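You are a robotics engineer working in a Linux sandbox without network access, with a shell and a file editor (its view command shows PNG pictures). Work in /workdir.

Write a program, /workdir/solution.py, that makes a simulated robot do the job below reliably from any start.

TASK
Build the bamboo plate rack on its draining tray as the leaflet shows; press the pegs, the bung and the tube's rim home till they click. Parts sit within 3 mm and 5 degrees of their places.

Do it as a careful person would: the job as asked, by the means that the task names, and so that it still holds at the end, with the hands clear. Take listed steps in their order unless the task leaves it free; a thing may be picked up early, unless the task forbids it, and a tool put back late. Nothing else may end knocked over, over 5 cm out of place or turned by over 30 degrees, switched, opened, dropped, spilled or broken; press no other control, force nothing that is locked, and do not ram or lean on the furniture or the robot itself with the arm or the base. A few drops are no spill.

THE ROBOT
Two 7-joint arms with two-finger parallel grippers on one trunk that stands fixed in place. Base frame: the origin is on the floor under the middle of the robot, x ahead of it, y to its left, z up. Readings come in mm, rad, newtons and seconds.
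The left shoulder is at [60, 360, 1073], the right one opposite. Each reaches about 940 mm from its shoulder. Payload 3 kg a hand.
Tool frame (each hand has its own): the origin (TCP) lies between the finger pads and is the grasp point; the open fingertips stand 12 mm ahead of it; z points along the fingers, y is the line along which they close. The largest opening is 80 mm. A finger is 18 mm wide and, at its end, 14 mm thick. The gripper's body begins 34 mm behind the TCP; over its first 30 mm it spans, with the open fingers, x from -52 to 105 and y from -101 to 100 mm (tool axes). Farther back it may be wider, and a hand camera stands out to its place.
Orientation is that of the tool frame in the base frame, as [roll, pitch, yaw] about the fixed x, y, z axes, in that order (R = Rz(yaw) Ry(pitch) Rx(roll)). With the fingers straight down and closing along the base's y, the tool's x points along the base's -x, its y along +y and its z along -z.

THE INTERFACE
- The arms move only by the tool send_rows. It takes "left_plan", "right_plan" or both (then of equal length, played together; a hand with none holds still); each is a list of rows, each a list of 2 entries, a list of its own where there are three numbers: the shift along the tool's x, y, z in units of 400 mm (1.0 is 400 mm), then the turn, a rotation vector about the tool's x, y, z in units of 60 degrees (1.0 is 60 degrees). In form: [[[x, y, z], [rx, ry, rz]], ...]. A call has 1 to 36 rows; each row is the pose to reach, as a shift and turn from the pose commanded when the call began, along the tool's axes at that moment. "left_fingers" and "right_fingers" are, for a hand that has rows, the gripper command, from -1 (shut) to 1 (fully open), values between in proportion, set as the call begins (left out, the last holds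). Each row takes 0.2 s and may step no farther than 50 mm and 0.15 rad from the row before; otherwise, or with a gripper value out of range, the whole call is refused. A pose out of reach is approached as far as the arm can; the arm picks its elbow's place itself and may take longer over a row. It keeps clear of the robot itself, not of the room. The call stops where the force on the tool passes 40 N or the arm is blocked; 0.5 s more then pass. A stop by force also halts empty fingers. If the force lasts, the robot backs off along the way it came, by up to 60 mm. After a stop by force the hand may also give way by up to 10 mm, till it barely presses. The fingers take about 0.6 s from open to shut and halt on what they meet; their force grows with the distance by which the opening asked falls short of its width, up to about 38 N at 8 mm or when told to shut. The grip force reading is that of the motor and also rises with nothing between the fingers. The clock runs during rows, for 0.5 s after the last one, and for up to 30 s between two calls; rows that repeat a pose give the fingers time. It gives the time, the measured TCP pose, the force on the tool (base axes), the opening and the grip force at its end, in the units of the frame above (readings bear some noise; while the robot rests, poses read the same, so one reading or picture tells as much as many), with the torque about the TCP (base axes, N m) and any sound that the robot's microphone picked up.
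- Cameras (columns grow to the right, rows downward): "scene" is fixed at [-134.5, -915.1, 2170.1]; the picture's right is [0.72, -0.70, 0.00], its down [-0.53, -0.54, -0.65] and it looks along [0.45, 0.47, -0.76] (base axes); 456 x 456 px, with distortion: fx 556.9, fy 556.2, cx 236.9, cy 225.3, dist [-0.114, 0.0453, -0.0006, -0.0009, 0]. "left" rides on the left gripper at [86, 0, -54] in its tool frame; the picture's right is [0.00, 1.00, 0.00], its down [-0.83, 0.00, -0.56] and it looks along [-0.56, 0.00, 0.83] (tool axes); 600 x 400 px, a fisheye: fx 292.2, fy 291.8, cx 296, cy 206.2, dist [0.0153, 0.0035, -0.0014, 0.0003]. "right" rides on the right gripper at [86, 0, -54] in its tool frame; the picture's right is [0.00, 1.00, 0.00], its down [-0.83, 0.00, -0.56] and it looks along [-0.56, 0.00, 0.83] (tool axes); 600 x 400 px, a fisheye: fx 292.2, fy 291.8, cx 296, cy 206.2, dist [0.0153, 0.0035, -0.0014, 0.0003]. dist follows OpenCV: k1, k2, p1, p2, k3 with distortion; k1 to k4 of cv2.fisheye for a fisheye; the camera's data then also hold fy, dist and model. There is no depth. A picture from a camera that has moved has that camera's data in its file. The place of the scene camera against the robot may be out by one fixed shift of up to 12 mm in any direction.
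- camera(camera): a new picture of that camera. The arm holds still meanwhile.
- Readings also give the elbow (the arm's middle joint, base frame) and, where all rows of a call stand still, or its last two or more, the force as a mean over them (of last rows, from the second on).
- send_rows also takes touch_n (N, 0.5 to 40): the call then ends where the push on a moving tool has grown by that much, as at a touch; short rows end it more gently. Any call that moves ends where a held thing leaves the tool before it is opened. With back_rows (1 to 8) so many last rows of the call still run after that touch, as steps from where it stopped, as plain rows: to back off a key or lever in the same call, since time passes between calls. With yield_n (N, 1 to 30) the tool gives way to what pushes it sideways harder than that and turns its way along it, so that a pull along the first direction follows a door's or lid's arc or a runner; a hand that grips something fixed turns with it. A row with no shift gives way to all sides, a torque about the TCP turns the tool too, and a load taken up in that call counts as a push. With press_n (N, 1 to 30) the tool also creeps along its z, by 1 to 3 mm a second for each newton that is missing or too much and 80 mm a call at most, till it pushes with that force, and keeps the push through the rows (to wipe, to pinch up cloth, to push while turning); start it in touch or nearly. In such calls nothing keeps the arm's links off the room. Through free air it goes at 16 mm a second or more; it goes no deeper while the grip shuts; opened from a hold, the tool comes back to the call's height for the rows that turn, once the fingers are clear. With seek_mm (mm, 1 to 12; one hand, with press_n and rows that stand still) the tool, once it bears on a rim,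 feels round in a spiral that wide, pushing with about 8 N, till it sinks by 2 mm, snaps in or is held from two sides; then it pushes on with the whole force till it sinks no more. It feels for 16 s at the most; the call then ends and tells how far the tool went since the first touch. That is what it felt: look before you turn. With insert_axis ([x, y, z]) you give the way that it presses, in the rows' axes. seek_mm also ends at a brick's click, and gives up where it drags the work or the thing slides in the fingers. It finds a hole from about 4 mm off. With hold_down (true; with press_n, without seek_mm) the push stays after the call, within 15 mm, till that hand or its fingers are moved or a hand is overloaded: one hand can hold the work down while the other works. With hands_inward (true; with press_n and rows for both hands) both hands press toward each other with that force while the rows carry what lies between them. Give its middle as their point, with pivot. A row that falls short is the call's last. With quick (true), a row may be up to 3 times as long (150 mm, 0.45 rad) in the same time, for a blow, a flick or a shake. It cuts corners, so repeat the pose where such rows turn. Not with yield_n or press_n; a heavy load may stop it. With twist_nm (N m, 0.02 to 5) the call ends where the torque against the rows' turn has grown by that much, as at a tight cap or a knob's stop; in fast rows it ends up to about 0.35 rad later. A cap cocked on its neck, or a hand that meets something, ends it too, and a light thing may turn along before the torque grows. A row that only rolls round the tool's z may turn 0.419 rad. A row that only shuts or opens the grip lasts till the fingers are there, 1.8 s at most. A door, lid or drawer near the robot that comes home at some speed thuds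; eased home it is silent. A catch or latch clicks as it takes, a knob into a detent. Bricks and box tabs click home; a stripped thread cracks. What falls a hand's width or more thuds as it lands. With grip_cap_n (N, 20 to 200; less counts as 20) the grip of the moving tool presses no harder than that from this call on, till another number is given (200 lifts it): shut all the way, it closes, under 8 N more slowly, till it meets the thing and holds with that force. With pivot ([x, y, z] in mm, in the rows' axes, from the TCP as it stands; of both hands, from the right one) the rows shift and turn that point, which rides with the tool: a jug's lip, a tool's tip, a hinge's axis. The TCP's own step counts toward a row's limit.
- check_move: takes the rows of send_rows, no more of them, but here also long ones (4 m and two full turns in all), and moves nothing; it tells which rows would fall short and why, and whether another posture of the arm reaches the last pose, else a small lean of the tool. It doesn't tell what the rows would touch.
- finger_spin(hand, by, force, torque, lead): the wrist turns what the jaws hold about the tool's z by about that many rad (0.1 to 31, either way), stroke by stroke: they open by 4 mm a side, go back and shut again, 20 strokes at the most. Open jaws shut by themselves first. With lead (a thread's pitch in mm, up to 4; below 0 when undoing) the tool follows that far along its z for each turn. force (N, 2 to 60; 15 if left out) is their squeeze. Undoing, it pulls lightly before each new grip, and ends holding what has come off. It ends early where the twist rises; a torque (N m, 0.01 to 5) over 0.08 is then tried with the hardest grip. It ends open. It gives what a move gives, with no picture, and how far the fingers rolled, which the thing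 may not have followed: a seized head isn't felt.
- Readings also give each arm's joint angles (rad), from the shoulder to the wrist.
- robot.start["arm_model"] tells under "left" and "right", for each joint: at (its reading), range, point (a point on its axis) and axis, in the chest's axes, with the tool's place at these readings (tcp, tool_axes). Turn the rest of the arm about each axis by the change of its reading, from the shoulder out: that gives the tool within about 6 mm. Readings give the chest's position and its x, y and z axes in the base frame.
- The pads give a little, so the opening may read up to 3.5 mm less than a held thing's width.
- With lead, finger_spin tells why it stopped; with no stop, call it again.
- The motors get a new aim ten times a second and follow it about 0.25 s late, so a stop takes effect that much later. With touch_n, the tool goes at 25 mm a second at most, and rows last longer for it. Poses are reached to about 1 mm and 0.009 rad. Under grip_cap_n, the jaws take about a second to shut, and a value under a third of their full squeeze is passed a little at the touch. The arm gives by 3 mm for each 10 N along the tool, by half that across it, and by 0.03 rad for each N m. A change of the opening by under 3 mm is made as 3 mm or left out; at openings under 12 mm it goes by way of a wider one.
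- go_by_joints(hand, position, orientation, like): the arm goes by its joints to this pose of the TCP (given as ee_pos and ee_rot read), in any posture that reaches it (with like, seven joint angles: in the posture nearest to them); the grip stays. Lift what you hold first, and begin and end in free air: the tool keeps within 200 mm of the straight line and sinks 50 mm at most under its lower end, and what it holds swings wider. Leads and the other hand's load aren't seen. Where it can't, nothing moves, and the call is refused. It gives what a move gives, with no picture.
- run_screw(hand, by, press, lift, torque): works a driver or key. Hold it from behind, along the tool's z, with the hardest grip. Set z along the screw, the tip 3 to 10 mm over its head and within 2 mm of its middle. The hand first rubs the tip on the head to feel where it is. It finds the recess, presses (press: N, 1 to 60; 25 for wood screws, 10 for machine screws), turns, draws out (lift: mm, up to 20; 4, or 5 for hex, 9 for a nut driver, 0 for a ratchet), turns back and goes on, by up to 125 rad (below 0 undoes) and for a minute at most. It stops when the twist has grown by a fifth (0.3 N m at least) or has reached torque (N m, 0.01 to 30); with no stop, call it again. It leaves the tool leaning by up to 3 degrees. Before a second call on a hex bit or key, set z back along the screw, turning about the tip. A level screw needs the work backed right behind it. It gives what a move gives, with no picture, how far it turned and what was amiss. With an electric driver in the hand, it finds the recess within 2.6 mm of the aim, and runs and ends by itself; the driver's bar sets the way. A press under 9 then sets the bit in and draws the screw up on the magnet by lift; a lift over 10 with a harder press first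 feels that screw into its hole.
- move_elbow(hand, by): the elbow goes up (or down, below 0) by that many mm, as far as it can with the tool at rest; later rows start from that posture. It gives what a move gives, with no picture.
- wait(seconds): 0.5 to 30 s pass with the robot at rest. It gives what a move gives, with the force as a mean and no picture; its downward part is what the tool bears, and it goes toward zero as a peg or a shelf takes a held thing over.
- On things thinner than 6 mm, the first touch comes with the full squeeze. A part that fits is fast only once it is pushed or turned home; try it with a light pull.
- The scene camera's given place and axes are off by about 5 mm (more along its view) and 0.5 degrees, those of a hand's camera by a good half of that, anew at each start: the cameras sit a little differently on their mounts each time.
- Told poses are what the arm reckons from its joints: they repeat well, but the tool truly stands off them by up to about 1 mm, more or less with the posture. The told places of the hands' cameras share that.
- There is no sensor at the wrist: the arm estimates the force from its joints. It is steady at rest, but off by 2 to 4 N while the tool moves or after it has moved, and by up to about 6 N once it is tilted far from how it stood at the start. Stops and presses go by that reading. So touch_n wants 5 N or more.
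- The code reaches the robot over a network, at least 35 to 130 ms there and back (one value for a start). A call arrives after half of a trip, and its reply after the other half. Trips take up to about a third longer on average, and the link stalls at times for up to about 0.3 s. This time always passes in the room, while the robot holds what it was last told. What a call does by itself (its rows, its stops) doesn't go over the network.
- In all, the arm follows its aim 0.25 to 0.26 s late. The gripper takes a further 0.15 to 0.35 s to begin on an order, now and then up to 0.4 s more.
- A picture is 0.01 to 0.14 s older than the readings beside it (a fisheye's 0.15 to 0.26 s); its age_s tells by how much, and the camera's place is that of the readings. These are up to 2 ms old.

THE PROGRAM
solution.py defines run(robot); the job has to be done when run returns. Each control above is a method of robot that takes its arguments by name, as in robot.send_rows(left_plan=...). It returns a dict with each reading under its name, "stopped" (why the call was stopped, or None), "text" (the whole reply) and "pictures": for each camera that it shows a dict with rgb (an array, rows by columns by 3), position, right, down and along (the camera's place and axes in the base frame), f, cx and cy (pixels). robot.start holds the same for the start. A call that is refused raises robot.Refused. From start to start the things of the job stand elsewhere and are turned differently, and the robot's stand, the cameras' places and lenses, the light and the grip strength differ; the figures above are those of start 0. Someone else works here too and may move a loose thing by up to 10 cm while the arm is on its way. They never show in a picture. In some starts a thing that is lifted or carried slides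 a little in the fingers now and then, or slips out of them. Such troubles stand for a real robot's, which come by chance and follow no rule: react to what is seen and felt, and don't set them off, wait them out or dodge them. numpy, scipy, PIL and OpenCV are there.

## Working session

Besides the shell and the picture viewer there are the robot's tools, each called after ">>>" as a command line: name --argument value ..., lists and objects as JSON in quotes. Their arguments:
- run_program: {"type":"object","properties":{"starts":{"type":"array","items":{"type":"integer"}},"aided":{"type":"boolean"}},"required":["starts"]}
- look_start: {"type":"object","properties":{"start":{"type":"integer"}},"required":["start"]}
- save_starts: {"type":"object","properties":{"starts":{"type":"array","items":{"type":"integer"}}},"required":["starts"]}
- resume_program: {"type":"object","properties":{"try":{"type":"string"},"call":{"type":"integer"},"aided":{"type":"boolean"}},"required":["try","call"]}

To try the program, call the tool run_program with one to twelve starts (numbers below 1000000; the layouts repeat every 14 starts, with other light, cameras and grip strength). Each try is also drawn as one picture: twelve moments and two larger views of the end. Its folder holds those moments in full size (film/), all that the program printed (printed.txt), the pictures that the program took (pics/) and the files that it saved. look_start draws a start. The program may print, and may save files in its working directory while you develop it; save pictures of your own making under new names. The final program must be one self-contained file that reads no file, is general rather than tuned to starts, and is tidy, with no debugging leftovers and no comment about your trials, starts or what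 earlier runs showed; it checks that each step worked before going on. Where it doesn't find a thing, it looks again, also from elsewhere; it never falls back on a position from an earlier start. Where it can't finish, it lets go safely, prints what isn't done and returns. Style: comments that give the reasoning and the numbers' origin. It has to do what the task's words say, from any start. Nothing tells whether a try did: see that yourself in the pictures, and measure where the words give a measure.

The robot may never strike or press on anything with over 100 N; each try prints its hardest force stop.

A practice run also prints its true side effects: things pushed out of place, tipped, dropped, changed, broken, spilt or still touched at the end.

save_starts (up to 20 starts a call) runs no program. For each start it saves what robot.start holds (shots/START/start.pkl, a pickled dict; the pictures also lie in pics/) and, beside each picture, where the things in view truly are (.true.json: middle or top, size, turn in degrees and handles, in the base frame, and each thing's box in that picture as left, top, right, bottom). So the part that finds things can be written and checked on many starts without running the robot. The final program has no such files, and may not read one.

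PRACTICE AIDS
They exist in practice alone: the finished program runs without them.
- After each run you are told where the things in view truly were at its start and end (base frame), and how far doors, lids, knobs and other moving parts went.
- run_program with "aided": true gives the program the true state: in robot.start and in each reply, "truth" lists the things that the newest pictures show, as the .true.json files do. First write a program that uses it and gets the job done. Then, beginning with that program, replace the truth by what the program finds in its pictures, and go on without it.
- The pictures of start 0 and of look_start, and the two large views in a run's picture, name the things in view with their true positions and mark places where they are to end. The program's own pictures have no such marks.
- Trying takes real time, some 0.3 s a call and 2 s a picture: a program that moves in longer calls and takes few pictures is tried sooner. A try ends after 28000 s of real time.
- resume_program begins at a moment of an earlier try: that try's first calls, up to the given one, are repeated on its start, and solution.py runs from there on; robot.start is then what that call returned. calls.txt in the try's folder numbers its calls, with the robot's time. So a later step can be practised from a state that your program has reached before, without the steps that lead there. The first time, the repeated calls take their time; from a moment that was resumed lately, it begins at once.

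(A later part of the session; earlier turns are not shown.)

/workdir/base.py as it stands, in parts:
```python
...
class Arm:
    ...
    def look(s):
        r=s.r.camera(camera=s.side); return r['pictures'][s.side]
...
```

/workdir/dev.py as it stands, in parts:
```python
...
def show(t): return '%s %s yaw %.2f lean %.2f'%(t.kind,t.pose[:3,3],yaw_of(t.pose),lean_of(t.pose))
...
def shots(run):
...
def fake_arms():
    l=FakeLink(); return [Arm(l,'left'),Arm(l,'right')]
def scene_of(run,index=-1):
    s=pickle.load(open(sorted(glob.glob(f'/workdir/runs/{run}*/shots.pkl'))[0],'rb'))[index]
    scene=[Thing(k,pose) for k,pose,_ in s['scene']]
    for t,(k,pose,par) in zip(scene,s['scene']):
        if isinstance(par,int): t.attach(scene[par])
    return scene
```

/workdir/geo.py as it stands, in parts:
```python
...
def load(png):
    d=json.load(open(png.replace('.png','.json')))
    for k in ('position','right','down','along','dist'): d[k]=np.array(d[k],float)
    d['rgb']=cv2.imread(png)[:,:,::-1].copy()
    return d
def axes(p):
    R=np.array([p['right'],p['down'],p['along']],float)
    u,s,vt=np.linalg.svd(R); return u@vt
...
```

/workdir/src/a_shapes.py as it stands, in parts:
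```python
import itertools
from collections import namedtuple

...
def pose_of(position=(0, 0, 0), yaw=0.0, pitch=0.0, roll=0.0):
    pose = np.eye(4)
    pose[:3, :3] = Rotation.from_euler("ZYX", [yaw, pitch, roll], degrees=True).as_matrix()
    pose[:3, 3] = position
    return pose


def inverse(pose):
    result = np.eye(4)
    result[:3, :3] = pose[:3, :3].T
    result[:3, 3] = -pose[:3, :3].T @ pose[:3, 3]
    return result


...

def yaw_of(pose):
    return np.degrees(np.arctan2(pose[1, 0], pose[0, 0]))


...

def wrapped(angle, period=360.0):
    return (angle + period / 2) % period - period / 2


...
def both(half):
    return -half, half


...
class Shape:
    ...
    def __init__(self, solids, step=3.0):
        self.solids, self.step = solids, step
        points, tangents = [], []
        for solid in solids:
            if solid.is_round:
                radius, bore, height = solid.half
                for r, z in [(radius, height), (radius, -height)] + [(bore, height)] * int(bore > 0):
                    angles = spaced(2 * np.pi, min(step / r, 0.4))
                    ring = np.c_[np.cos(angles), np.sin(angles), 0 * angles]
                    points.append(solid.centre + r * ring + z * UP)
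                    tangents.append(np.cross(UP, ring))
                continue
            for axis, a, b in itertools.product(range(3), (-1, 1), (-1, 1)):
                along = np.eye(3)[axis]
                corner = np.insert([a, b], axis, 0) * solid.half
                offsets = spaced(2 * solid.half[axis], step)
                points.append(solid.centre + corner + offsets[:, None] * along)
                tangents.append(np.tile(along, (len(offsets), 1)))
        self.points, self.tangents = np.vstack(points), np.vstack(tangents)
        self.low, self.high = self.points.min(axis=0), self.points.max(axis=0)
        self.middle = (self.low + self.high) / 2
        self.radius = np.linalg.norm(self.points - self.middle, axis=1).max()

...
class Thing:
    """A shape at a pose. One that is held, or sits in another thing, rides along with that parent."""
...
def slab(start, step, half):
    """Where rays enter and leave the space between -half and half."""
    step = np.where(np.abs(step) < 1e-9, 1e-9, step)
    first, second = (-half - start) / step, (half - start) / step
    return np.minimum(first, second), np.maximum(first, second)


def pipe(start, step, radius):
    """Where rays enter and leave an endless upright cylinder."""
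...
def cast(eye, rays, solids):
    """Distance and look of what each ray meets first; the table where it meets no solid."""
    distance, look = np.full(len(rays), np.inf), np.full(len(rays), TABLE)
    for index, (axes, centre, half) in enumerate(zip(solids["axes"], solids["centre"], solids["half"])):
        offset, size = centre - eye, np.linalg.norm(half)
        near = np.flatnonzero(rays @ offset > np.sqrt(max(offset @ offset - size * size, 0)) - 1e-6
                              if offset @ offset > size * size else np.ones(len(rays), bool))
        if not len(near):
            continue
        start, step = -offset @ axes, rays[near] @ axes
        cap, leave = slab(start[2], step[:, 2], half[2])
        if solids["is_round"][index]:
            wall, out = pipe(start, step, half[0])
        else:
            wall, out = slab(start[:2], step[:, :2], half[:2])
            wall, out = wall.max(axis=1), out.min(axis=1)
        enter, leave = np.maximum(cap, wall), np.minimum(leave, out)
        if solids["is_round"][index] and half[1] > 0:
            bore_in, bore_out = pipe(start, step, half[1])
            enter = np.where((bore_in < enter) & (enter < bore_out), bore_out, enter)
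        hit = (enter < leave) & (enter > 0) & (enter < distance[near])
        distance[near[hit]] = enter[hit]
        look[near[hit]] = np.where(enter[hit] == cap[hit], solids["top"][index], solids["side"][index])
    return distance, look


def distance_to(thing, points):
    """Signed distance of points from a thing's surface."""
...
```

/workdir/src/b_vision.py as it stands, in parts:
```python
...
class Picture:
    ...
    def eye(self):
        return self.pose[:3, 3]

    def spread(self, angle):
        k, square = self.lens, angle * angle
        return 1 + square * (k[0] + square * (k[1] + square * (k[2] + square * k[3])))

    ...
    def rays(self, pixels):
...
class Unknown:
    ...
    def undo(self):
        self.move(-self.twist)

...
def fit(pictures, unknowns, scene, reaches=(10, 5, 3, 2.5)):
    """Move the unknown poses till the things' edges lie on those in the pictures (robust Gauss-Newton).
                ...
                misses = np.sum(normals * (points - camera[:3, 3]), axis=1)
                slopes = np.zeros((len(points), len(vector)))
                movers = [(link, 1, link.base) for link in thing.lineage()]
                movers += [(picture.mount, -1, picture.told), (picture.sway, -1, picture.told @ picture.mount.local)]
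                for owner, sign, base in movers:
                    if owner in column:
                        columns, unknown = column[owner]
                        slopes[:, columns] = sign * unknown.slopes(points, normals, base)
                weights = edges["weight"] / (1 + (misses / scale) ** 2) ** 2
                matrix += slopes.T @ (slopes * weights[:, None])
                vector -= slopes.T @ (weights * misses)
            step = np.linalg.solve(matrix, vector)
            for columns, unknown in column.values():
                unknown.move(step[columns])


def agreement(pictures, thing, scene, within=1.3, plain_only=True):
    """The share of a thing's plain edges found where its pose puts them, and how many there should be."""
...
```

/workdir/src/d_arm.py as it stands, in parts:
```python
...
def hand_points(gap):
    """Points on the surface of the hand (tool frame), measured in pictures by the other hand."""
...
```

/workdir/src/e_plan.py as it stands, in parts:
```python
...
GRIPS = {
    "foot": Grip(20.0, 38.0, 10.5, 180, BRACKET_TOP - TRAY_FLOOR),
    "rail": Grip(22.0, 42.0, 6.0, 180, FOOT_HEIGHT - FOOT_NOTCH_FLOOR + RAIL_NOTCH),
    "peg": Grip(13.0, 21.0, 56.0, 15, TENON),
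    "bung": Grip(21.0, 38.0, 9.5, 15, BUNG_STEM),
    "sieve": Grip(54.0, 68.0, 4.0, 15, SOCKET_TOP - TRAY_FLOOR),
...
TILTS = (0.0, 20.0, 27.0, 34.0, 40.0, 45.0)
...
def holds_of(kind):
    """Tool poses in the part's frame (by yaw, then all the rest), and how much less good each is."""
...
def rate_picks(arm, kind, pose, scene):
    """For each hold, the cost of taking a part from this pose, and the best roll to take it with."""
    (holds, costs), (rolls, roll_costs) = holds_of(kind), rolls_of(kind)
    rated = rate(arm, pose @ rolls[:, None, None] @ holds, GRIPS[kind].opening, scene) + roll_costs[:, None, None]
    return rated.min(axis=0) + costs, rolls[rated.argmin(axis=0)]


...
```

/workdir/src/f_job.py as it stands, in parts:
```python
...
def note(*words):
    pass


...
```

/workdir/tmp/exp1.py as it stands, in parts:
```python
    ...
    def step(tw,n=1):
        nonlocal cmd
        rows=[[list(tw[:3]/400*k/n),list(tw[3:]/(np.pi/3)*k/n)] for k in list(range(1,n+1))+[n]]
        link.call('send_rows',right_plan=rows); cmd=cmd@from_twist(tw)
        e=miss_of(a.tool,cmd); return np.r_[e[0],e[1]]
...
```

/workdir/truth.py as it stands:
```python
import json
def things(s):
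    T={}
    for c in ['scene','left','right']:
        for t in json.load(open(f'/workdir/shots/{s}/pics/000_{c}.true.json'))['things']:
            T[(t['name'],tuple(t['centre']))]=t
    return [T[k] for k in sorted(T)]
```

View /workdir/start0/pics/000_scene.png

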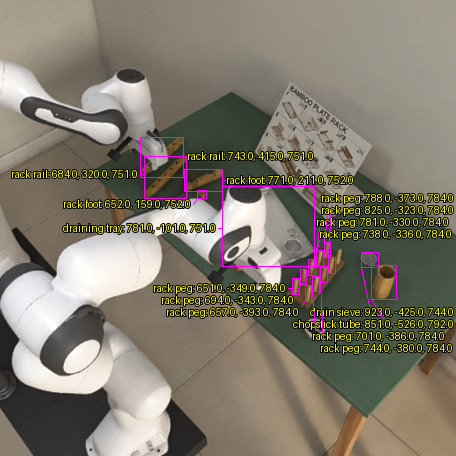

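```bash
cd /workdir && ./lg 023_start2 170 | sed -n 1,95p
```

```text
search tray (0.94 0.67)
search tube (0.93 0.12 0.22 0.18 0.17 0.18)
search holder (0.99 0.06 0.21 0.06 0.15 0.07)
search rail (0.76 0.91 0.27 0.30 0.26 0.00)
search rail (0.76 0.27 0.30 0.26 0.00 0.11)
search foot (0.87 0.98 0.05 0.08 0.00 0.00)
search foot (0.87 0.05 0.08 0.00 0.00 0.09)
search bung (0.85 0.00 0.00 0.00 0.00 0.00)
search rim (0.65 0.31 0.00)
search sieve (1.00 0.00 0.00)
surveyed all pic29
plan bung right 0.11 [30.02 27. -0. ] [0. 0. 24.28] True
refit bung ([-2.95 1.59 -0. ] [0. -0. 0.]) 0.94 37.05 pic31
gripped 19.50 ([0.38 -0.34 -0.51] [0.03 -0.13 0.12])
refit tray ([-2.85 0.01 -0. ] [0. 0. -0.]) 0.93 82.00 pic37
sight bung ([-2.64 1.25 -0.07] [0.06 -0.15 -0. ]) ([0.49 -0.1 -0. ] [0. 0. -0.01]) (0.79 26.42) (1.00 70.00) pic37
ready ([4.95 -0.31 -8.96] [0.26 -0.05 -0.12])
 #39 t95.7 send r n12 {'touch_n': 7} p[707.7 -189.6 771.3] F[0.2 1.7 -0.2] q3=0.07 gap20.3 row 11: TOUCH
lowered bung 3.34 ([-0.04 0.39 3.32] [-0.21 -0.18 0.22])
 #40 t97.8 send r n13 {'touch_n': 15} p[707.6 -189.9 771.2] F[1. 2.9 0.5] q3=0.07 gap20.3 row 8: TOUCH
pressed bung 15 3.24 0
 #41 t100.9 send r n18 {'touch_n': 24} p[707.4 -189.6 769.5] F[0.8 1.3 2.1] q3=0.07 gap20.3 heard: snap | row 13: TOUCH
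pressed bung 24 1.54 1
refit tray ([-0.1 -0.47 0. ] [0. 0. -0.03]) 1.00 124.12 pic44
placed bung 0.52 ([0.21 0.42 -0.17] [0.61 -0.04 -0. ]) (1.00 35.80) pic44
plan foot left 0.00 [-104.37 0. -0. ] [0. 0. 22.5] True
refit foot ([-0.75 0.43 -0. ] [0. -0. -0.18]) 0.96 126.42 pic48
gripped 19.40 ([0.1 -0.11 0.4 ] [0.09 0.11 0.22])
refit tray ([3.99 -0.41 0. ] [-0. -0. -0.26]) 0.90 81.05 pic54
sight foot ([1.17 -1.22 -1.89] [0.01 -0.47 0.06]) ([-0.09 -0.03 0. ] [0. 0. 0.13]) (0.89 68.99) (0.88 84.07) pic54
ready ([-0.09 0.09 -7.68] [-0.11 0.19 -0.14])
lowered foot -1.22 ([0.86 -0.13 -1.21] [0.12 -0.25 0.25])
refit tray ([-2.69 0.04 0. ] [-0. 0. -0.04]) 0.98 101.12 pic59
placed foot 1.15 ([-0.13 -0.3 -0.75] [0.44 0.1 -0.1 ]) (0.95 112.41) pic59
plan foot left 0.19 [-124.99 34. 0. ] [-15. 0. 25.48] True
refit foot ([-1.33 -0.66 0. ] [0. -0. 0.09]) 0.67 123.90 pic61
gripped 19.40 ([-0.55 0.27 0.33] [0.1 -0.14 -0.02])
refit tray ([-0. -0.66 0. ] [-0. 0. -0.01]) 0.95 114.88 pic67
sight foot ([1.05 -1.39 -0.5 ] [-0.21 0.38 0.29]) ([0.08 -0.01 -0. ] [0. 0. -0.]) (1.00 80.92) (0.94 120.36) pic67
ready ([4.2 0.49 -7.3 ] [0.11 0.09 -0.12])
lowered foot -0.11 ([-0. -0.2 -0.15] [-0.03 0.14 0.13])
refit tray ([0.33 -0.16 0. ] [-0. 0. -0.06]) 0.99 138.50 pic72
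placed foot 0.97 ([-0.16 0.07 0.4 ] [0.34 -0.21 -0.41]) (0.96 124.16) pic72
plan rail left 1.24 [0.54 0. 0. ] [-75. 0. 18.] True
refit rail ([-1.25 -1.39 -0. ] [0. 0. -0.01]) 0.97 240.42 pic75
gripped 21.80 ([0.07 -0.13 0.2 ] [0.03 -0. -0.07])
refit tray ([0.26 -0.18 0. ] [-0. 0. -0.27]) 0.99 109.99 pic81
sight rail ([0.93 -0.41 0.02] [0.19 0.4 0.02]) ([-0.71 0.69 -0. ] [-0. -0. 0.21]) (0.87 64.44) (0.62 112.04) pic81
ready ([-0.25 1.4 -16.56] [0.17 -0.02 0.17])
 #83 t180.0 send l n18 {'touch_n': 7} p[800.5 47.4 777.3] F[-0.4 0.4 -1. ] q3=-0.03 gap21.8 row 14: TOUCH
lowered rail 5.52 ([-0.66 0.31 5.53] [-0.17 -0.03 -0.17])
 #84 t197.5 send l n4 {'seek_mm': 2, 'press_n': 9} p[799. 47.3 772.4] F[0.9 -0.3 7.2] q3=-0.01 gap21.8 the left went: [-2.0, 1.1, -0.4]
sought rail 0.62 ([-0.54 -1.68 0.81] [0.12 -0.03 -0.23])
refit tray ([0.87 -1.86 -0. ] [0. -0. 0.32]) 0.64 120.41 pic87
placed rail 0.75 ([-0.01 -0.51 -0.39] [-0.2 0.1 0.04]) (0.95 194.62) pic87
plan rail left 0.00 [-18.41 0. 0. ] [0. 0. 18.] True
refit rail ([-0.57 -1.16 -0. ] [0. 0. -0.1]) 0.83 271.42 pic90
gripped 21.80 ([-0.12 0.59 -0.1 ] [0.21 -0.12 -0.08])
refit tray ([-0.66 0.26 -0. ] [0. -0. 0.03]) 0.99 84.03 pic96
sight rail ([1.97 0.29 -0.64] [0.06 -0.24 0.09]) ([0.05 -0.09 -0. ] [0. 0. -0.01]) (0.73 163.17) (0.99 84.02) pic96
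ready ([0.09 1.09 -16.14] [0.16 -0.01 -0.01])
 #98 t224.6 send l n18 {'touch_n': 7} p[724.3 -27. 772.4] F[-0.4 1.9 -0.4] q3=0.06 gap21.8 row 18: TOUCH
lowered rail 0.13 ([-0.02 1.32 0.14] [0.18 -0.13 -0.1 ])
refit tray ([0.21 0.59 -0. ] [-0. -0. -0.13]) 0.91 114.35 pic101
placed rail 0.87 ([0.23 0.14 -0.63] [-0.08 -0.05 -0.12]) (0.84 243.76) pic101
plan peg right 0.10 [134.2 20. -0. ] [0. 0. 70.35] True
refit holder ([-0.74 -0.17 -0. ] [0. -0. 0.1]) 0.97 118.50 pic106
gripped 12.00 ([-0.1 -0.38 -0.41] [-0. -0.52 -0.25])
refit tray ([-2.08 1.44 -0. ] [-0. -0. 0.02]) 0.94 236.02 pic112
sight peg ([1.77 -0.97 -0.02] [-0.22 -0.11 -0. ]) ([-0.06 -0.12 -0. ] [-0. -0. 0.09]) (0.97 14.35) (0.87 239.76) pic112
ready ([4.39 -0.25 -14.11] [0.08 0.08 -0.16])
 #114 t256.8 send r n16 {'touch_n': 7} p[799.8 43.2 839.7] F[0.9 -0.1 0.8] q3=0.48 gap12.0 row 15: TOUCH
lowered peg 4.97 ([-0.12 0.08 4.97] [-0.12 0.01 0.14])
 #115 t260.6 send r n15 {'touch_n': 15} p[800.6 43.5 834.1] F[0.1 0.2 1.4] q3=0.47 gap12.0 heard: snap | row 15: TOUCH
pressed peg 15 -0.63 1
refit tray ([-0.65 0.32 -0. ] [-0. -0. -0.03]) 0.86 248.88 pic118
placed peg 1.02 ([-0.11 -0.61 -0.26] [0.06 0.57 -0. ]) (0.60 25.71) pic118
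PEG 0 0 True
plan peg right 0.67 [134.3 20. -0. ] [0. 0. 70.35] True
refit holder ([0.54 0.01 -0. ] [0. -0. -0.04]) 0.99 158.15 pic120
gripped 12.00 ([0.42 -0.99 -0.54] [0.04 0.11 0.15])
refit tray ([0.82 0.14 -0. ] [-0. -0. -0.04]) 0.87 281.83 pic126
sight peg ([2.03 0.08 -0.03] [-0.13 0.49 0. ]) ([-0.41 -0.25 -0. ] [-0. -0. 0.03]) (1.00 12.43) (0.80 274.31) pic126
ready ([5.21 0.41 -13.64] [-0.16 -0.06 -0.35])
 #128 t283.1 send r n16 {'touch_n': 7} p[799.6 7. 840.2] F[-1. 1.2 1. ] q3=0.38 gap12.0 row 14: TOUCH
lowered peg 5.20 ([-0.56 -0.49 5.19] [-0.18 0.27 0.26])
 #129 t286.8 send r n15 {'touch_n': 15} p[800.8 7.4 834.8] F[-1.9 0.1 1. ] q3=0.38 gap12.0 heard: snap | row 15: TOUCH
pressed peg 15 -0.20 1
refit tray ([0.2 0.04 -0. ] [-0. -0. 0.]) 0.88 277.02 pic132
placed peg 0.64 ([0.09 -0.15 -0.29] [0.28 0.03 0. ]) (0.88 25.16) pic132
PEG 1 1 True
plan peg right 0.61 [134.26 20. -0. ] [0. 0. 70.35] True
refit holder ([0.53 0.59 -0. ] [0. 0. -0.37]) 0.99 147.27 pic134
gripped 12.00 ([0.13 0.06 -0.22] [0.03 0.23 0.18])
refit tray ([1.02 -0.23 -0. ] [-0. -0. -0.16]) 0.89 229.71 pic140
```

```bash
cd /workdir && for r in 023_start0 024_start5 024_start6; do echo == $r; grep -n -B9 -A3 SLIPPED runs/$r/log.txt | cut -c1-260; done; cat runs/024_start5/printed.txt | tail; ls runs/024_start5
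```

```text
== 023_start0
440-   #304 t680.4 send r n20 {'fingers': 0.8} p[ 775.4 -411.7  889.7] F[0.9 0.8 0.9] q3=-0.07 gap72.0 
441-   #305 t683.5 send r n13 {'fingers': 0.8} p[ 850.1 -527.6  878.2] F[ 1.1 -0.7 -1. ] q3=0.10 gap72.0 
442-refit tube ([ 1.69 -1.92 -0.  ] [0.  0.  9.7]) 0.92 101.23 pic306
443-   #307 t684.6 send r n2  p[ 852.1 -528.7  866.3] F[0.7 1.4 0.6] q3=0.14 gap72.0 
444-   #308 t686.7 send r n8 {'touch_n': 10} p[ 852.6 -528.8  833.8] F[-0.2  0.8 -0.9] q3=0.13 gap72.0 
445-   #309 t688.7 send r n5 {'fingers': -1.0} p[ 852.5 -528.8  833.7] F[-0.2  0.4 -1. ] q3=0.13 gap52.7 
446-gripped 52.70 ([-0.   -0.39  0.7 ] [-0.17 -0.18  0.22])
447-   #310 t689.8 send r n3  p[ 852.  -529.   851.1] F[ 0.7 -0.5 -1.9] q3=0.13 gap52.7 
448-   #311 t692.1 send r n12  p[ 793.3 -299.3  876.3] F[ 0.6 -0.9  0.1] q3=0.04 gap0.0 stopped in row 8 (right hand): the held thing left the tool; the commanded pose is now the measured one
449:SLIPPED tube [ 793.36 -299.35  782.6 ]
450-   #312 t693.7 send r n5  p[ 793.5 -299.4  936.5] F[1.9 0.1 0. ] q3=0.05 gap0.0 
451-   #313 t698.5 send r n18 {'fingers': 1.0} p[ 748.4 -299.3  910. ] F[-0.4 -0.3  0.7] q3=0.18 gap80.0 
452-search tube (0.66)
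== 024_start5
77-plan foot left 0.00 [19.44  0.   -0.  ] [ 0.   0.  22.5] True
78-   #63 t162.7 send l n16 {'fingers': -0.05} p[826.7 366.7 807.8] F[-1.3 -0.9 -0.9] q3=-0.41 gap38.2 
79-refit foot ([ 0.95  2.38 -0.  ] [-0.   0.  -0.1]) (0.74 0.65) pic64
80-   #65 t163.9 send l n2  p[827.9 368.8 794.8] F[ 0.7 -0.8  0.8] q3=-0.41 gap38.2 
81-   #66 t166.3 send l n9 {'touch_n': 10} p[827.6 369.4 762.6] F[ 1.3 -0.8 -1.2] q3=-0.39 gap38.2 
82-   #67 t168.3 send l n5 {'fingers': -1.0} p[827.7 369.7 762.8] F[ 0.6 -2.  -0.6] q3=-0.39 gap19.5 
83-gripped 19.50 ([-0.45  0.51 -0.3 ] [ 0.09 -0.23 -0.23])
84-   #68 t169.5 send l n3  p[827.3 369.6 780.6] F[ 2.3 -1.8 -2.7] q3=-0.39 gap19.2 
85-   #69 t171.1 send l n15  p[803.4 304.6 813.8] F[ 0.2 -1.2 -0.5] q3=-0.42 gap0.0 stopped in row 4 (left hand): the held thing left the tool; the commanded pose is now the measured one
86:SLIPPED foot [803.14 304.08 791.  ]
87-   #70 t172.7 send l n5  p[803.5 304.8 874.3] F[ 1.8 -0.6 -2.2] q3=-0.44 gap0.0 
88-   #71 t177.3 send l n20 {'fingers': 1.0} p[773.2 303.9 910.4] F[ 2.6 -0.2 -4.1] q3=-0.26 gap80.1 
89-   #72 t180.3 send l n12 {'fingers': 1.0} p[758.2 304.1 909.7] F[ 4.3  0.9 -1.7] q3=0.02 gap80.1 
== 024_start6
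69-   #59 t150.1 send l n20 {'fingers': -0.05} p[739.5 243.6 890.8] F[ 0.3 -2.5 -0.1] q3=0.00 gap37.6 
70-   #60 t153.3 send l n13 {'fingers': -0.05} p[691.2 316.  808. ] F[-1.2 -2.5 -0.7] q3=-0.09 gap37.6 
71-refit foot ([-0.02 -0.97 -0.  ] [-0.    0.   -0.12]) (0.81) pic61
72-   #62 t154.5 send l n2  p[691.1 316.3 795.2] F[-0.1 -0.9 -0.5] q3=-0.09 gap37.6 
73-   #63 t156.9 send l n9 {'touch_n': 10} p[691.  315.5 762.5] F[-0.5 -1.4  0.1] q3=-0.08 gap37.6 
74-   #64 t159.0 send l n5 {'fingers': -1.0} p[690.9 315.5 762.3] F[-0.4 -1.6  0.1] q3=-0.08 gap19.4 
75-gripped 19.40 ([0.29 0.01 0.2 ] [-0.02  0.17 -0.06])
76-   #65 t160.2 send l n3  p[691.  315.7 780.3] F[ 0.3 -2.3 -1.6] q3=-0.09 gap19.4 
77-   #66 t162.7 send l n13  p[568.3  71.2 801.8] F[ 0.2 -0.4 -0.5] q3=0.13 gap0.0 stopped in row 10 (left hand): the held thing left the tool; the commanded pose is now the measured one
78:SLIPPED foot [568.49  71.01 779.5 ]
79-   #67 t164.3 send l n5  p[568.1  70.8 861.7] F[-0.2 -0.7 -0.4] q3=0.15 gap0.0 
80-   #68 t168.9 send l n20 {'fingers': 1.0} p[523.6  71.1 909.9] F[-0.9 -2.1 -1.2] q3=0.11 gap80.0 
81-   #69 t169.8 send l n1 {'fingers': 1.0} p[523.6  71.1 909.9] F[-0.9 -2.1 -1.3] q3=0.11 gap80.0 
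Not finished: the foot would not go to its place
calls.txt
film
film.png
log.txt
pics
printed.txt
shots.pkl
solution.py
```

```bash
cd /workdir && for k in bung foot rail peg sieve tube rim; do echo "$k lowered: $(grep -h "^lowered $k" runs/02[1-4]*/log.txt | awk '{printf "%.1f ", $3}')"; echo "   sought: $(grep -h "^sought $k" runs/02[1-4]*/log.txt | awk '{printf "%.1f ", $3}')"; done; grep -h -B1 "^sought peg" runs/02[1-4]*/log.txt | grep seek | sed 's/.*gap[0-9.]* //' | cut -c1-170; grep -h "^plan peg" runs/02[1-4]*/log.txt | sed 's/\[/ /g' | awk '{print $6}' | sort | uniq -c
```

```text
bung lowered: 2.1 2.2 3.3 2.7 3.1 2.5 2.8 7.5 3.0 8.5 2.9 
   sought: 2.4 3.1 
foot lowered: 1.7 -0.6 -0.0 -0.3 -1.2 -0.1 -0.6 -0.4 3.9 3.5 4.8 -0.8 -0.9 0.3 5.4 -0.3 13.3 14.0 3.6 4.2 3.8 -1.4 -0.9 
   sought: -2.1 3.3 3.2 3.6 -0.5 13.3 13.9 3.2 3.6 3.7 
rail lowered: 9.5 9.7 9.5 9.0 10.2 -0.4 0.1 5.5 0.1 -0.0 -0.1 7.4 0.0 0.0 0.2 -0.0 -0.1 
   sought: 5.2 1.8 0.3 1.9 0.9 0.6 -1.3 
peg lowered: 0.0 0.0 0.0 0.0 11.1 10.8 5.8 10.8 5.2 5.9 -0.3 5.1 4.9 5.7 10.7 10.9 11.4 -1.7 10.7 5.3 4.6 5.5 10.3 5.2 7.0 10.8 5.5 6.3 5.0 5.2 5.2 5.2 6.1 10.8 10.7 10.7 11.6 11.2 -0.1 7.1 5.3 5.5 5.6 5.3 10.9 11.7 4.2 11.3 5.1 6.6 -0.2 5.2 11.3 12.3 11.6 7.3 6.7 4.7 5.0 7.4 4.7 12.1 4.7 10.6 5.4 5.7 5.2 10.7 
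   sought: 0.0 0.0 0.1 0.7 5.2 0.3 4.7 10.2 0.7 1.4 4.5 4.4 4.7 4.0 4.5 4.7 4.8 11.0 4.8 4.8 10.8 -0.7 4.7 4.6 0.3 
sieve lowered: 1.5 1.6 2.5 3.1 
   sought: -1.4 -0.1 -0.4 
tube lowered: 0.1 -0.2 0.5 
   sought: 
rim lowered: 1.6 1.9 1.9 
   sought: 
the right tool went since the first touch: [-0.5, 2.1, -7.6] | stopped in row 4 (right hand): it sank and bears again, or is held from two sides; the commanded pose is no
the right tool went since the first touch: [-1.3, 0.1, -6.6] | stopped in row 4 (right hand): it sank and bears again, or is held from two sides; the commanded pose is no
the right went: [0.3, -0.7, -10.9] | stopped in row 4 (right hand): SANK
the right went: [-0.6, 0.0, -6.6] | heard: snap | stopped in row 4 (right hand): SANK
the right went: [-0.4, -0.2, -5.9] | stopped in row 4 (right hand): SANK
the right went: [-1.8, -0.8, -6.3] | heard: snap | stopped in row 4 (right hand): SANK
the right went: [-0.6, -0.1, -6.0] | stopped in row 4 (right hand): SANK
the right went: [1.3, 1.3, -1.2]
the right went: [0.0, 0.1, -6.7] | heard: snap | stopped in row 4 (right hand): SANK
the right went: [0.2, -0.7, -5.4] | stopped in row 4 (right hand): SANK
the right went: [1.1, -0.2, -6.2] | stopped in row 4 (right hand): SANK
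the right went: [0.4, -0.3, -6.4] | stopped in row 4 (right hand): SANK
the right went: [-0.3, -0.9, -6.0] | stopped in row 4 (right hand): SANK
the right went: [0.1, -0.4, -6.5] | stopped in row 4 (right hand): SANK
the right went: [-0.7, -1.6, -6.9] | stopped in row 4 (right hand): SANK
the right went: [0.1, -0.9, -6.4] | stopped in row 4 (right hand): SANK
the right went: [-0.2, -0.2, -5.8] | stopped in row 4 (right hand): SANK
the right went: [0.7, 1.2, -0.7]
the right went: [0.7, -0.3, -6.3] | stopped in row 4 (right hand): SANK
the right went: [-1.1, -0.6, -6.2] | stopped in row 4 (right hand): SANK
the right went: [1.4, 1.2, -1.1]
the right went: [-3.2, -2.7, -12.2] | stopped in row 4 (right hand): SANK
the right went: [0.1, -3.4, -7.3] | stopped in row 4 (right hand): SANK
the right went: [-0.1, 0.6, -6.0] | stopped in row 4 (right hand): SANK
the right went: [-0.5, -0.4, -6.7] | heard: snap | stopped in row 4 (right hand): SANK
      7 -0.
      1 -0.01
     21 0.
      1 19.98
      1 19.99
     21 20.
      1 26.99
      3 27.
      1 33.99
      5 34.
      1 40.
      1 45.
```

```bash
cd /workdir && ./py -c "
from dev import *
import truth
for s in range(14):
    T=truth.things(s)
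    def f(n): return ' '.join('%d,%d'%tuple(t['centre'][:2]) for t in T if n in t['name'])
    tr=[t for t in T if 'tray' in t['name']]
    print(s,'tray',f('tray'),[round(t.get('turn',0)) for t in tr],'| rail',f('rail'),'| foot',f('foot'),'| bung',f('bung'),'| sv',f('sieve'),'| tube',f('chopstick'),'| rim',f('rim'),'| hold',f('holder'))
print(T[0]); print(sorted({t['name'] for t in T}))
"; python3 - <<'E'
import pickle,numpy as np
s=pickle.load(open('/workdir/runs/023_start2/shots.pkl','rb')); print(s[-1]['table'])
E
```

```text
0 tray 781,-101 [0] | rail 684,320 743,415 | foot 652,159 771,211 | bung  | sv 923,-425 | tube 851,-526 | rim  | hold 
1 tray 749,-100 [0] | rail 793,184 888,377 | foot 597,28 735,126 | bung  | sv 562,-290 | tube 705,-525 | rim  | hold 
2 tray 762,-68 [0] | rail 731,464 754,314 | foot 601,42 833,207 | bung  | sv 580,-150 | tube 629,-369 | rim  | hold 
3 tray 761,-61 [0] | rail 821,428 921,244 | foot 707,293 853,146 | bung  | sv 638,-488 | tube 882,-451 | rim  | hold 
4 tray 763,-51 [0] | rail 711,373 760,245 | foot 609,151 832,93 | bung  | sv 583,-537 | tube 892,-231 | rim  | hold 
5 tray 701,44 [0] | rail 671,472 898,141 | foot 713,278 829,367 | bung  | sv 564,-224 | tube 744,-371 | rim  | hold 
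6 tray 717,95 [0] | rail 704,440 790,563 | foot 692,317 891,282 | bung  | sv 742,-355 | tube 579,-156 | rim  | hold 
7 tray 788,-101 [0] | rail 760,245 781,371 | foot 669,165 735,116 | bung  | sv 631,-367 | tube 576,-459 | rim  | hold 
8 tray 758,36 [0] | rail 703,469 786,376 | foot 650,332 849,274 | bung  | sv 699,-350 | tube 819,-418 | rim  | hold 
9 tray 744,-44 [0] | rail 678,245 762,289 | foot 699,420 829,173 | bung  | sv 570,-227 | tube 929,-390 | rim  | hold 
10 tray 788,2 [0] | rail 690,491 820,343 | foot 615,227 774,240 | bung  | sv 603,-461 | tube 844,-416 | rim  | hold 
11 tray 766,-76 [0] | rail 674,420 841,336 | foot 650,157 809,220 | bung  | sv 684,-437 | tube 771,-439 | rim  | hold 
12 tray 764,93 [0] | rail 797,484 816,408 | foot 636,330 876,313 | bung  | sv 921,-418 | tube 957,-329 | rim  | hold 
13 tray 747,-4 [0] | rail 674,502 821,347 | foot 750,208 875,280 | bung  | sv 586,-444 | tube 769,-429 | rim  | hold 
{'name': 'chopstick tube', 'centre': [769.0, -429.0, 792.0], 'size': [54.0, 54.0, 105.0], 'yaw': -165.0, 'tilt': 0, 'foot_top_z': [740.0, 845.0], 'box': [197, 226, 249, 302]}
['chopstick tube', 'drain sieve', 'draining tray', 'rack foot', 'rack peg', 'rack rail']
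[[[1098.  586.]]

 [[1082.  602.]]

 [[1068.  604.]]

 [[ 634.  604.]]

 [[ 530.  602.]]

 [[ 514.  586.]]

 [[ 512.  552.]]

 [[ 510.  250.]]

 [[ 510.   -2.]]

 [[ 516. -610.]]

 [[ 518. -676.]]

 [[ 534. -692.]]

 [[ 538. -694.]]

 [[ 668. -696.]]

 [[1074. -696.]]

 [[1082. -692.]]

 [[1098. -676.]]]
```

```bash
cd /workdir && mkdir -p old && cp -r src old/src4 && python3 - <<'E'
import re
p='src/a_shapes.py'; s=open(p).read()
s=s.replace("import itertools\n","import copy\nimport itertools\n")
s=s.replace("""                for r, z in [(radius, height), (radius, -height)] + [(bore, height)] * int(bore > 0):
""","""                for r, z in itertools.product((radius, bore) if bore else (radius,), both(height)):
""")
s=s.replace("""            wall, out = pipe(start, step, half[0])
        else:
            wall, out = slab(start[:2], step[:, :2], half[:2])
            wall, out = wall.max(axis=1), out.min(axis=1)
""","""            wall, out = pipe(start, step, half[0])
        else:
            walls, out = slab(start[:2], step[:, :2], half[:2])
            wall, out = walls.max(axis=1), out.min(axis=1)
""")
old=s[s.index("        start, step = -offset @ axes, rays[near] @ axes"):s.index("    return distance, look\n")]
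new='''        start, step = -offset @ axes, rays[near] @ axes
        faces, leave = slab(start, step, half)
        if solids["is_round"][index]:
            wall, out = pipe(start, step, half[0])
            enter, leave = np.maximum(faces[:, 2], wall), np.minimum(leave[:, 2], out)
            if half[1] > 0:
                bore_in, bore_out = pipe(start, step, half[1])
                enter = np.where((bore_in < enter) & (enter < bore_out), bore_out, enter)
        else:
            enter, leave = faces.max(axis=1), leave.min(axis=1)
        hit = (enter < leave) & (enter > 0) & (enter < distance[near])
        on_top = enter == faces[:, np.abs(axes[2]).argmax()]
        distance[near[hit]] = enter[hit]
        look[near[hit]] = np.where(on_top[hit], solids["top"][index], solids["side"][index])
'''
s=s.replace(old,new)
s=s.replace('''def yaw_of(pose):''','''def turned(pose, turn, about):
    """The pose after a turn (a pose at the origin) about a point."""
    return pose_of(about) @ turn @ pose_of(-np.asarray(about)) @ pose


def yaw_of(pose):''')
s=s.replace('''def wrapped(angle''','''def apply_all(poses, points):
    """The points at each of many poses."""
    return points @ np.swapaxes(poses[..., :3, :3], -1, -2) + poses[..., None, :3, 3]


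def wrapped(angle''')
open(p,'w').write(s)
E
grep -n "placed" runs/02[2-4]*/log.txt | grep -v "placed peg" | awk '{print $2,$3,$(NF-2),$(NF-1)}' | sort | tr '\n' ';'; echo; grep -h "^find" runs/0*/log.txt | cut -c1-100 | head -30
```

```text
bung 0.23 (0.90 39.07);bung 0.41 (0.98 36.85);bung 0.52 (1.00 35.80);bung 0.56 (1.00 40.68);bung 0.60 (0.95 40.67);bung 0.61 (0.98 35.98);bung 0.73 (0.98 40.65);bung 0.75 (0.94 39.26);bung 0.84 (0.97 39.97);bung 0.92 (0.89 39.70);bung 1.06 (0.95 40.34);foot 0.70 (0.86 120.75);foot 0.97 (0.96 124.16);foot 1.02 (0.89 119.66);foot 1.15 (0.95 112.41);foot 1.32 (0.90 118.37);foot 1.32 (0.96 110.98);foot 1.46 (0.89 135.21);foot 1.48 (0.83 129.88);foot 1.48 (0.90 124.79);foot 1.56 (0.98 135.96);foot 1.59 (0.90 180.29);foot 1.95 (0.98 110.32);foot 2.55 (0.96 125.73);foot 2.89 (0.92 112.48);foot 3.28 (0.88 102.73);rail 0.58 (0.95 216.02);rail 0.58 (0.98 198.22);rail 0.64 (0.79 229.57);rail 0.67 (0.96 201.89);rail 0.75 (0.95 194.62);rail 0.77 (0.88 255.12);rail 0.80 (0.89 209.66);rail 0.87 (0.84 243.76);rail 0.96 (0.77 210.01);rail 0.97 (0.84 245.43);rail 1.04 (0.95 227.16);rail 1.30 (0.99 202.19);rail 1.34 (0.91 240.93);rail 1.35 (0.84 243.66);rim 0.39 (0.92 125.91);rim 0.94 (0.86 113.99);rim 1.04 (0.78 174.44);sieve 0.40 (0.00 0.00);sieve 0.66 (0.00 0.00);sieve 0.67 (0.00 0.00);sieve 1.13 (0.00 0.00);tube 0.87 (0.70 59.93);tube 1.28 (0.63 60.47);tube 1.69 (0.74 66.73);
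find rail [569.07  82.37 740.  ] pic98
find foot [869.67 250.16 740.  ] pic64
find foot [671.57 385.67 740.  ] pic50
find tube True [ 822.92 -400.52  740.  ] pic314
find tube False [ 822.92 -400.52  740.  ] pic320
find tube False [ 822.92 -400.52  740.  ] pic322
find tube False [ 822.92 -400.52  740.  ] pic324
find foot False [803.14 304.08 740.  ] pic73
find foot True [832.1  329.26 740.  ] pic75
find foot False [832.1  329.26 740.  ] pic81
find foot True [832.21 327.82 740.  ] pic83
find foot False [832.21 327.82 740.  ] pic89
find foot True [832.5 327.4 740. ] pic91
find foot False [832.5 327.4 740. ] pic97
find foot True [832.46 327.3  740.  ] pic99
find foot True [832.72 326.85 740.  ] pic105
find foot True [832.82 326.74 740.  ] pic111
find foot True [832.67 326.68 740.  ] pic117
find foot True [832.64 326.74 740.  ] pic123
find foot True [664.81 438.13 740.  ] pic70
find foot True [828.76 170.49 740.  ] pic58
find foot True [702.15 379.08 740.  ] pic83
find rail True [768.91 168.38 740.  ] pic125
```

```bash
cd /workdir && python3 - <<'E'
p='src/b_vision.py'; s=open(p).read()
s=s.replace('''    def spread(self, angle):''','''    def foreseen(self, tool):
        """The same camera with the tool at another pose, for working out what it would show."""
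        other = copy.copy(self)
        other.told, other.hand = tool @ inverse(self.tool) @ self.told, Thing("hand", tool, self.hand.shape)
        return other

    def spread(self, angle):''')
s=s.replace('''                weights = edges["weight"] / (1 + (misses / scale) ** 2) ** 2
''','''                # Neighbouring points share their errors, so four count as one against what was known before.
                weights = 0.25 * edges["weight"] / (1 + (misses / scale) ** 2) ** 2
''')
s+='''

# A start for a fit: the thing's pose, what makes its unknowns, the reaches, and how much better it must turn out.
Guess = namedtuple("Guess", "pose unknowns reaches handicap")


def best_fit(pictures, thing, scene, guesses, enough=np.inf, **judging):
    """Fit a thing from each guess and keep the pose with most edges found less missed; returns the share found."""
    fits = []
    for guess in guesses:
        thing.pose = guess.pose
        unknowns = guess.unknowns()
        fit(pictures, unknowns, scene, guess.reaches)
        fits.append((*agreement(pictures, thing, scene, **judging), guess.handicap, thing.pose))
        for unknown in unknowns:
            unknown.undo()
        if fits[-1][0] > enough:
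            break
    most = max(total for _, total, _, _ in fits) + 1e-6
    share, total, _, thing.pose = max(fits, key=lambda entry: (entry[0] - 0.4) * entry[1] / most - entry[2])
    note("   fits", thing.kind, [entry[:2] for entry in fits])
    return share if total > 4 else 0.0
'''
open(p,'w').write(s)
E
./py - <<'E'
from dev import *
import time
arms=fake_arms(); sc=scene_of('023_start2',3)
part=[t for t in sc if t.kind=='rail'][0]
t=time.time(); c,r=rate_picks(arms[0],'rail',part.pose,[x for x in sc if x is not part]); print(time.time()-t,c.size*5,len(hand_points(40)))
part=[t for t in sc if t.kind=='peg'][0]
t=time.time(); c,r=rate_picks(arms[1],'peg',part.pose,[x for x in sc if x is not part]); print(time.time()-t,c.size)
for k in GRIPS:
    holds,c=holds_of(k); th=Thing(k,np.eye(4)); pts=hand_points(GRIPS[k].opening); pts=pts[pts[:,2]<-10]
    print(k, distance_to(th,apply_all(holds[0],pts)).min(axis=1).reshape(len(TILTS),-1).round(0).tolist())
E
```

```text
0.29833292961120605 780 497
0.05724835395812988 144
foot [[25.0, 25.0, 25.0, 25.0, 25.0], [23.0, 24.0, 23.0, 24.0, 24.0], [16.0, 16.0, 16.0, 17.0, 23.0], [8.0, 8.0, 8.0, 11.0, 23.0], [1.0, 1.0, 1.0, 8.0, 22.0], [-3.0, -2.0, -3.0, 3.0, 21.0]]
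rail [[24.0, 24.0, 24.0, 24.0, 24.0, 24.0, 24.0, 24.0, 24.0, 24.0, 24.0, 24.0, 24.0], [21.0, 21.0, 21.0, 21.0, 21.0, 21.0, 21.0, 21.0, 21.0, 21.0, 23.0, 23.0, 23.0], [13.0, 13.0, 13.0, 13.0, 13.0, 13.0, 13.0, 13.0, 13.0, 13.0, 19.0, 20.0, 22.0], [6.0, 6.0, 6.0, 6.0, 6.0, 6.0, 6.0, 6.0, 6.0, 6.0, 13.0, 17.0, 20.0], [-2.0, -2.0, -2.0, -2.0, -2.0, -2.0, -2.0, -2.0, -2.0, -1.0, 8.0, 13.0, 19.0], [-6.0, -6.0, -6.0, -6.0, -6.0, -6.0, -6.0, -6.0, -6.0, -1.0, 6.0, 9.0, 17.0]]
peg [[17.0], [19.0], [19.0], [19.0], [19.0], [19.0]]
bung [[27.0], [28.0], [28.0], [27.0], [27.0], [27.0]]
sieve [[30.0], [30.0], [29.0], [28.0], [26.0], [23.0]]
tube [[20.0], [15.0], [13.0], [11.0], [10.0], [8.0]]
rim [[26.0], [27.0], [26.0], [23.0], [20.0], [17.0]]
```

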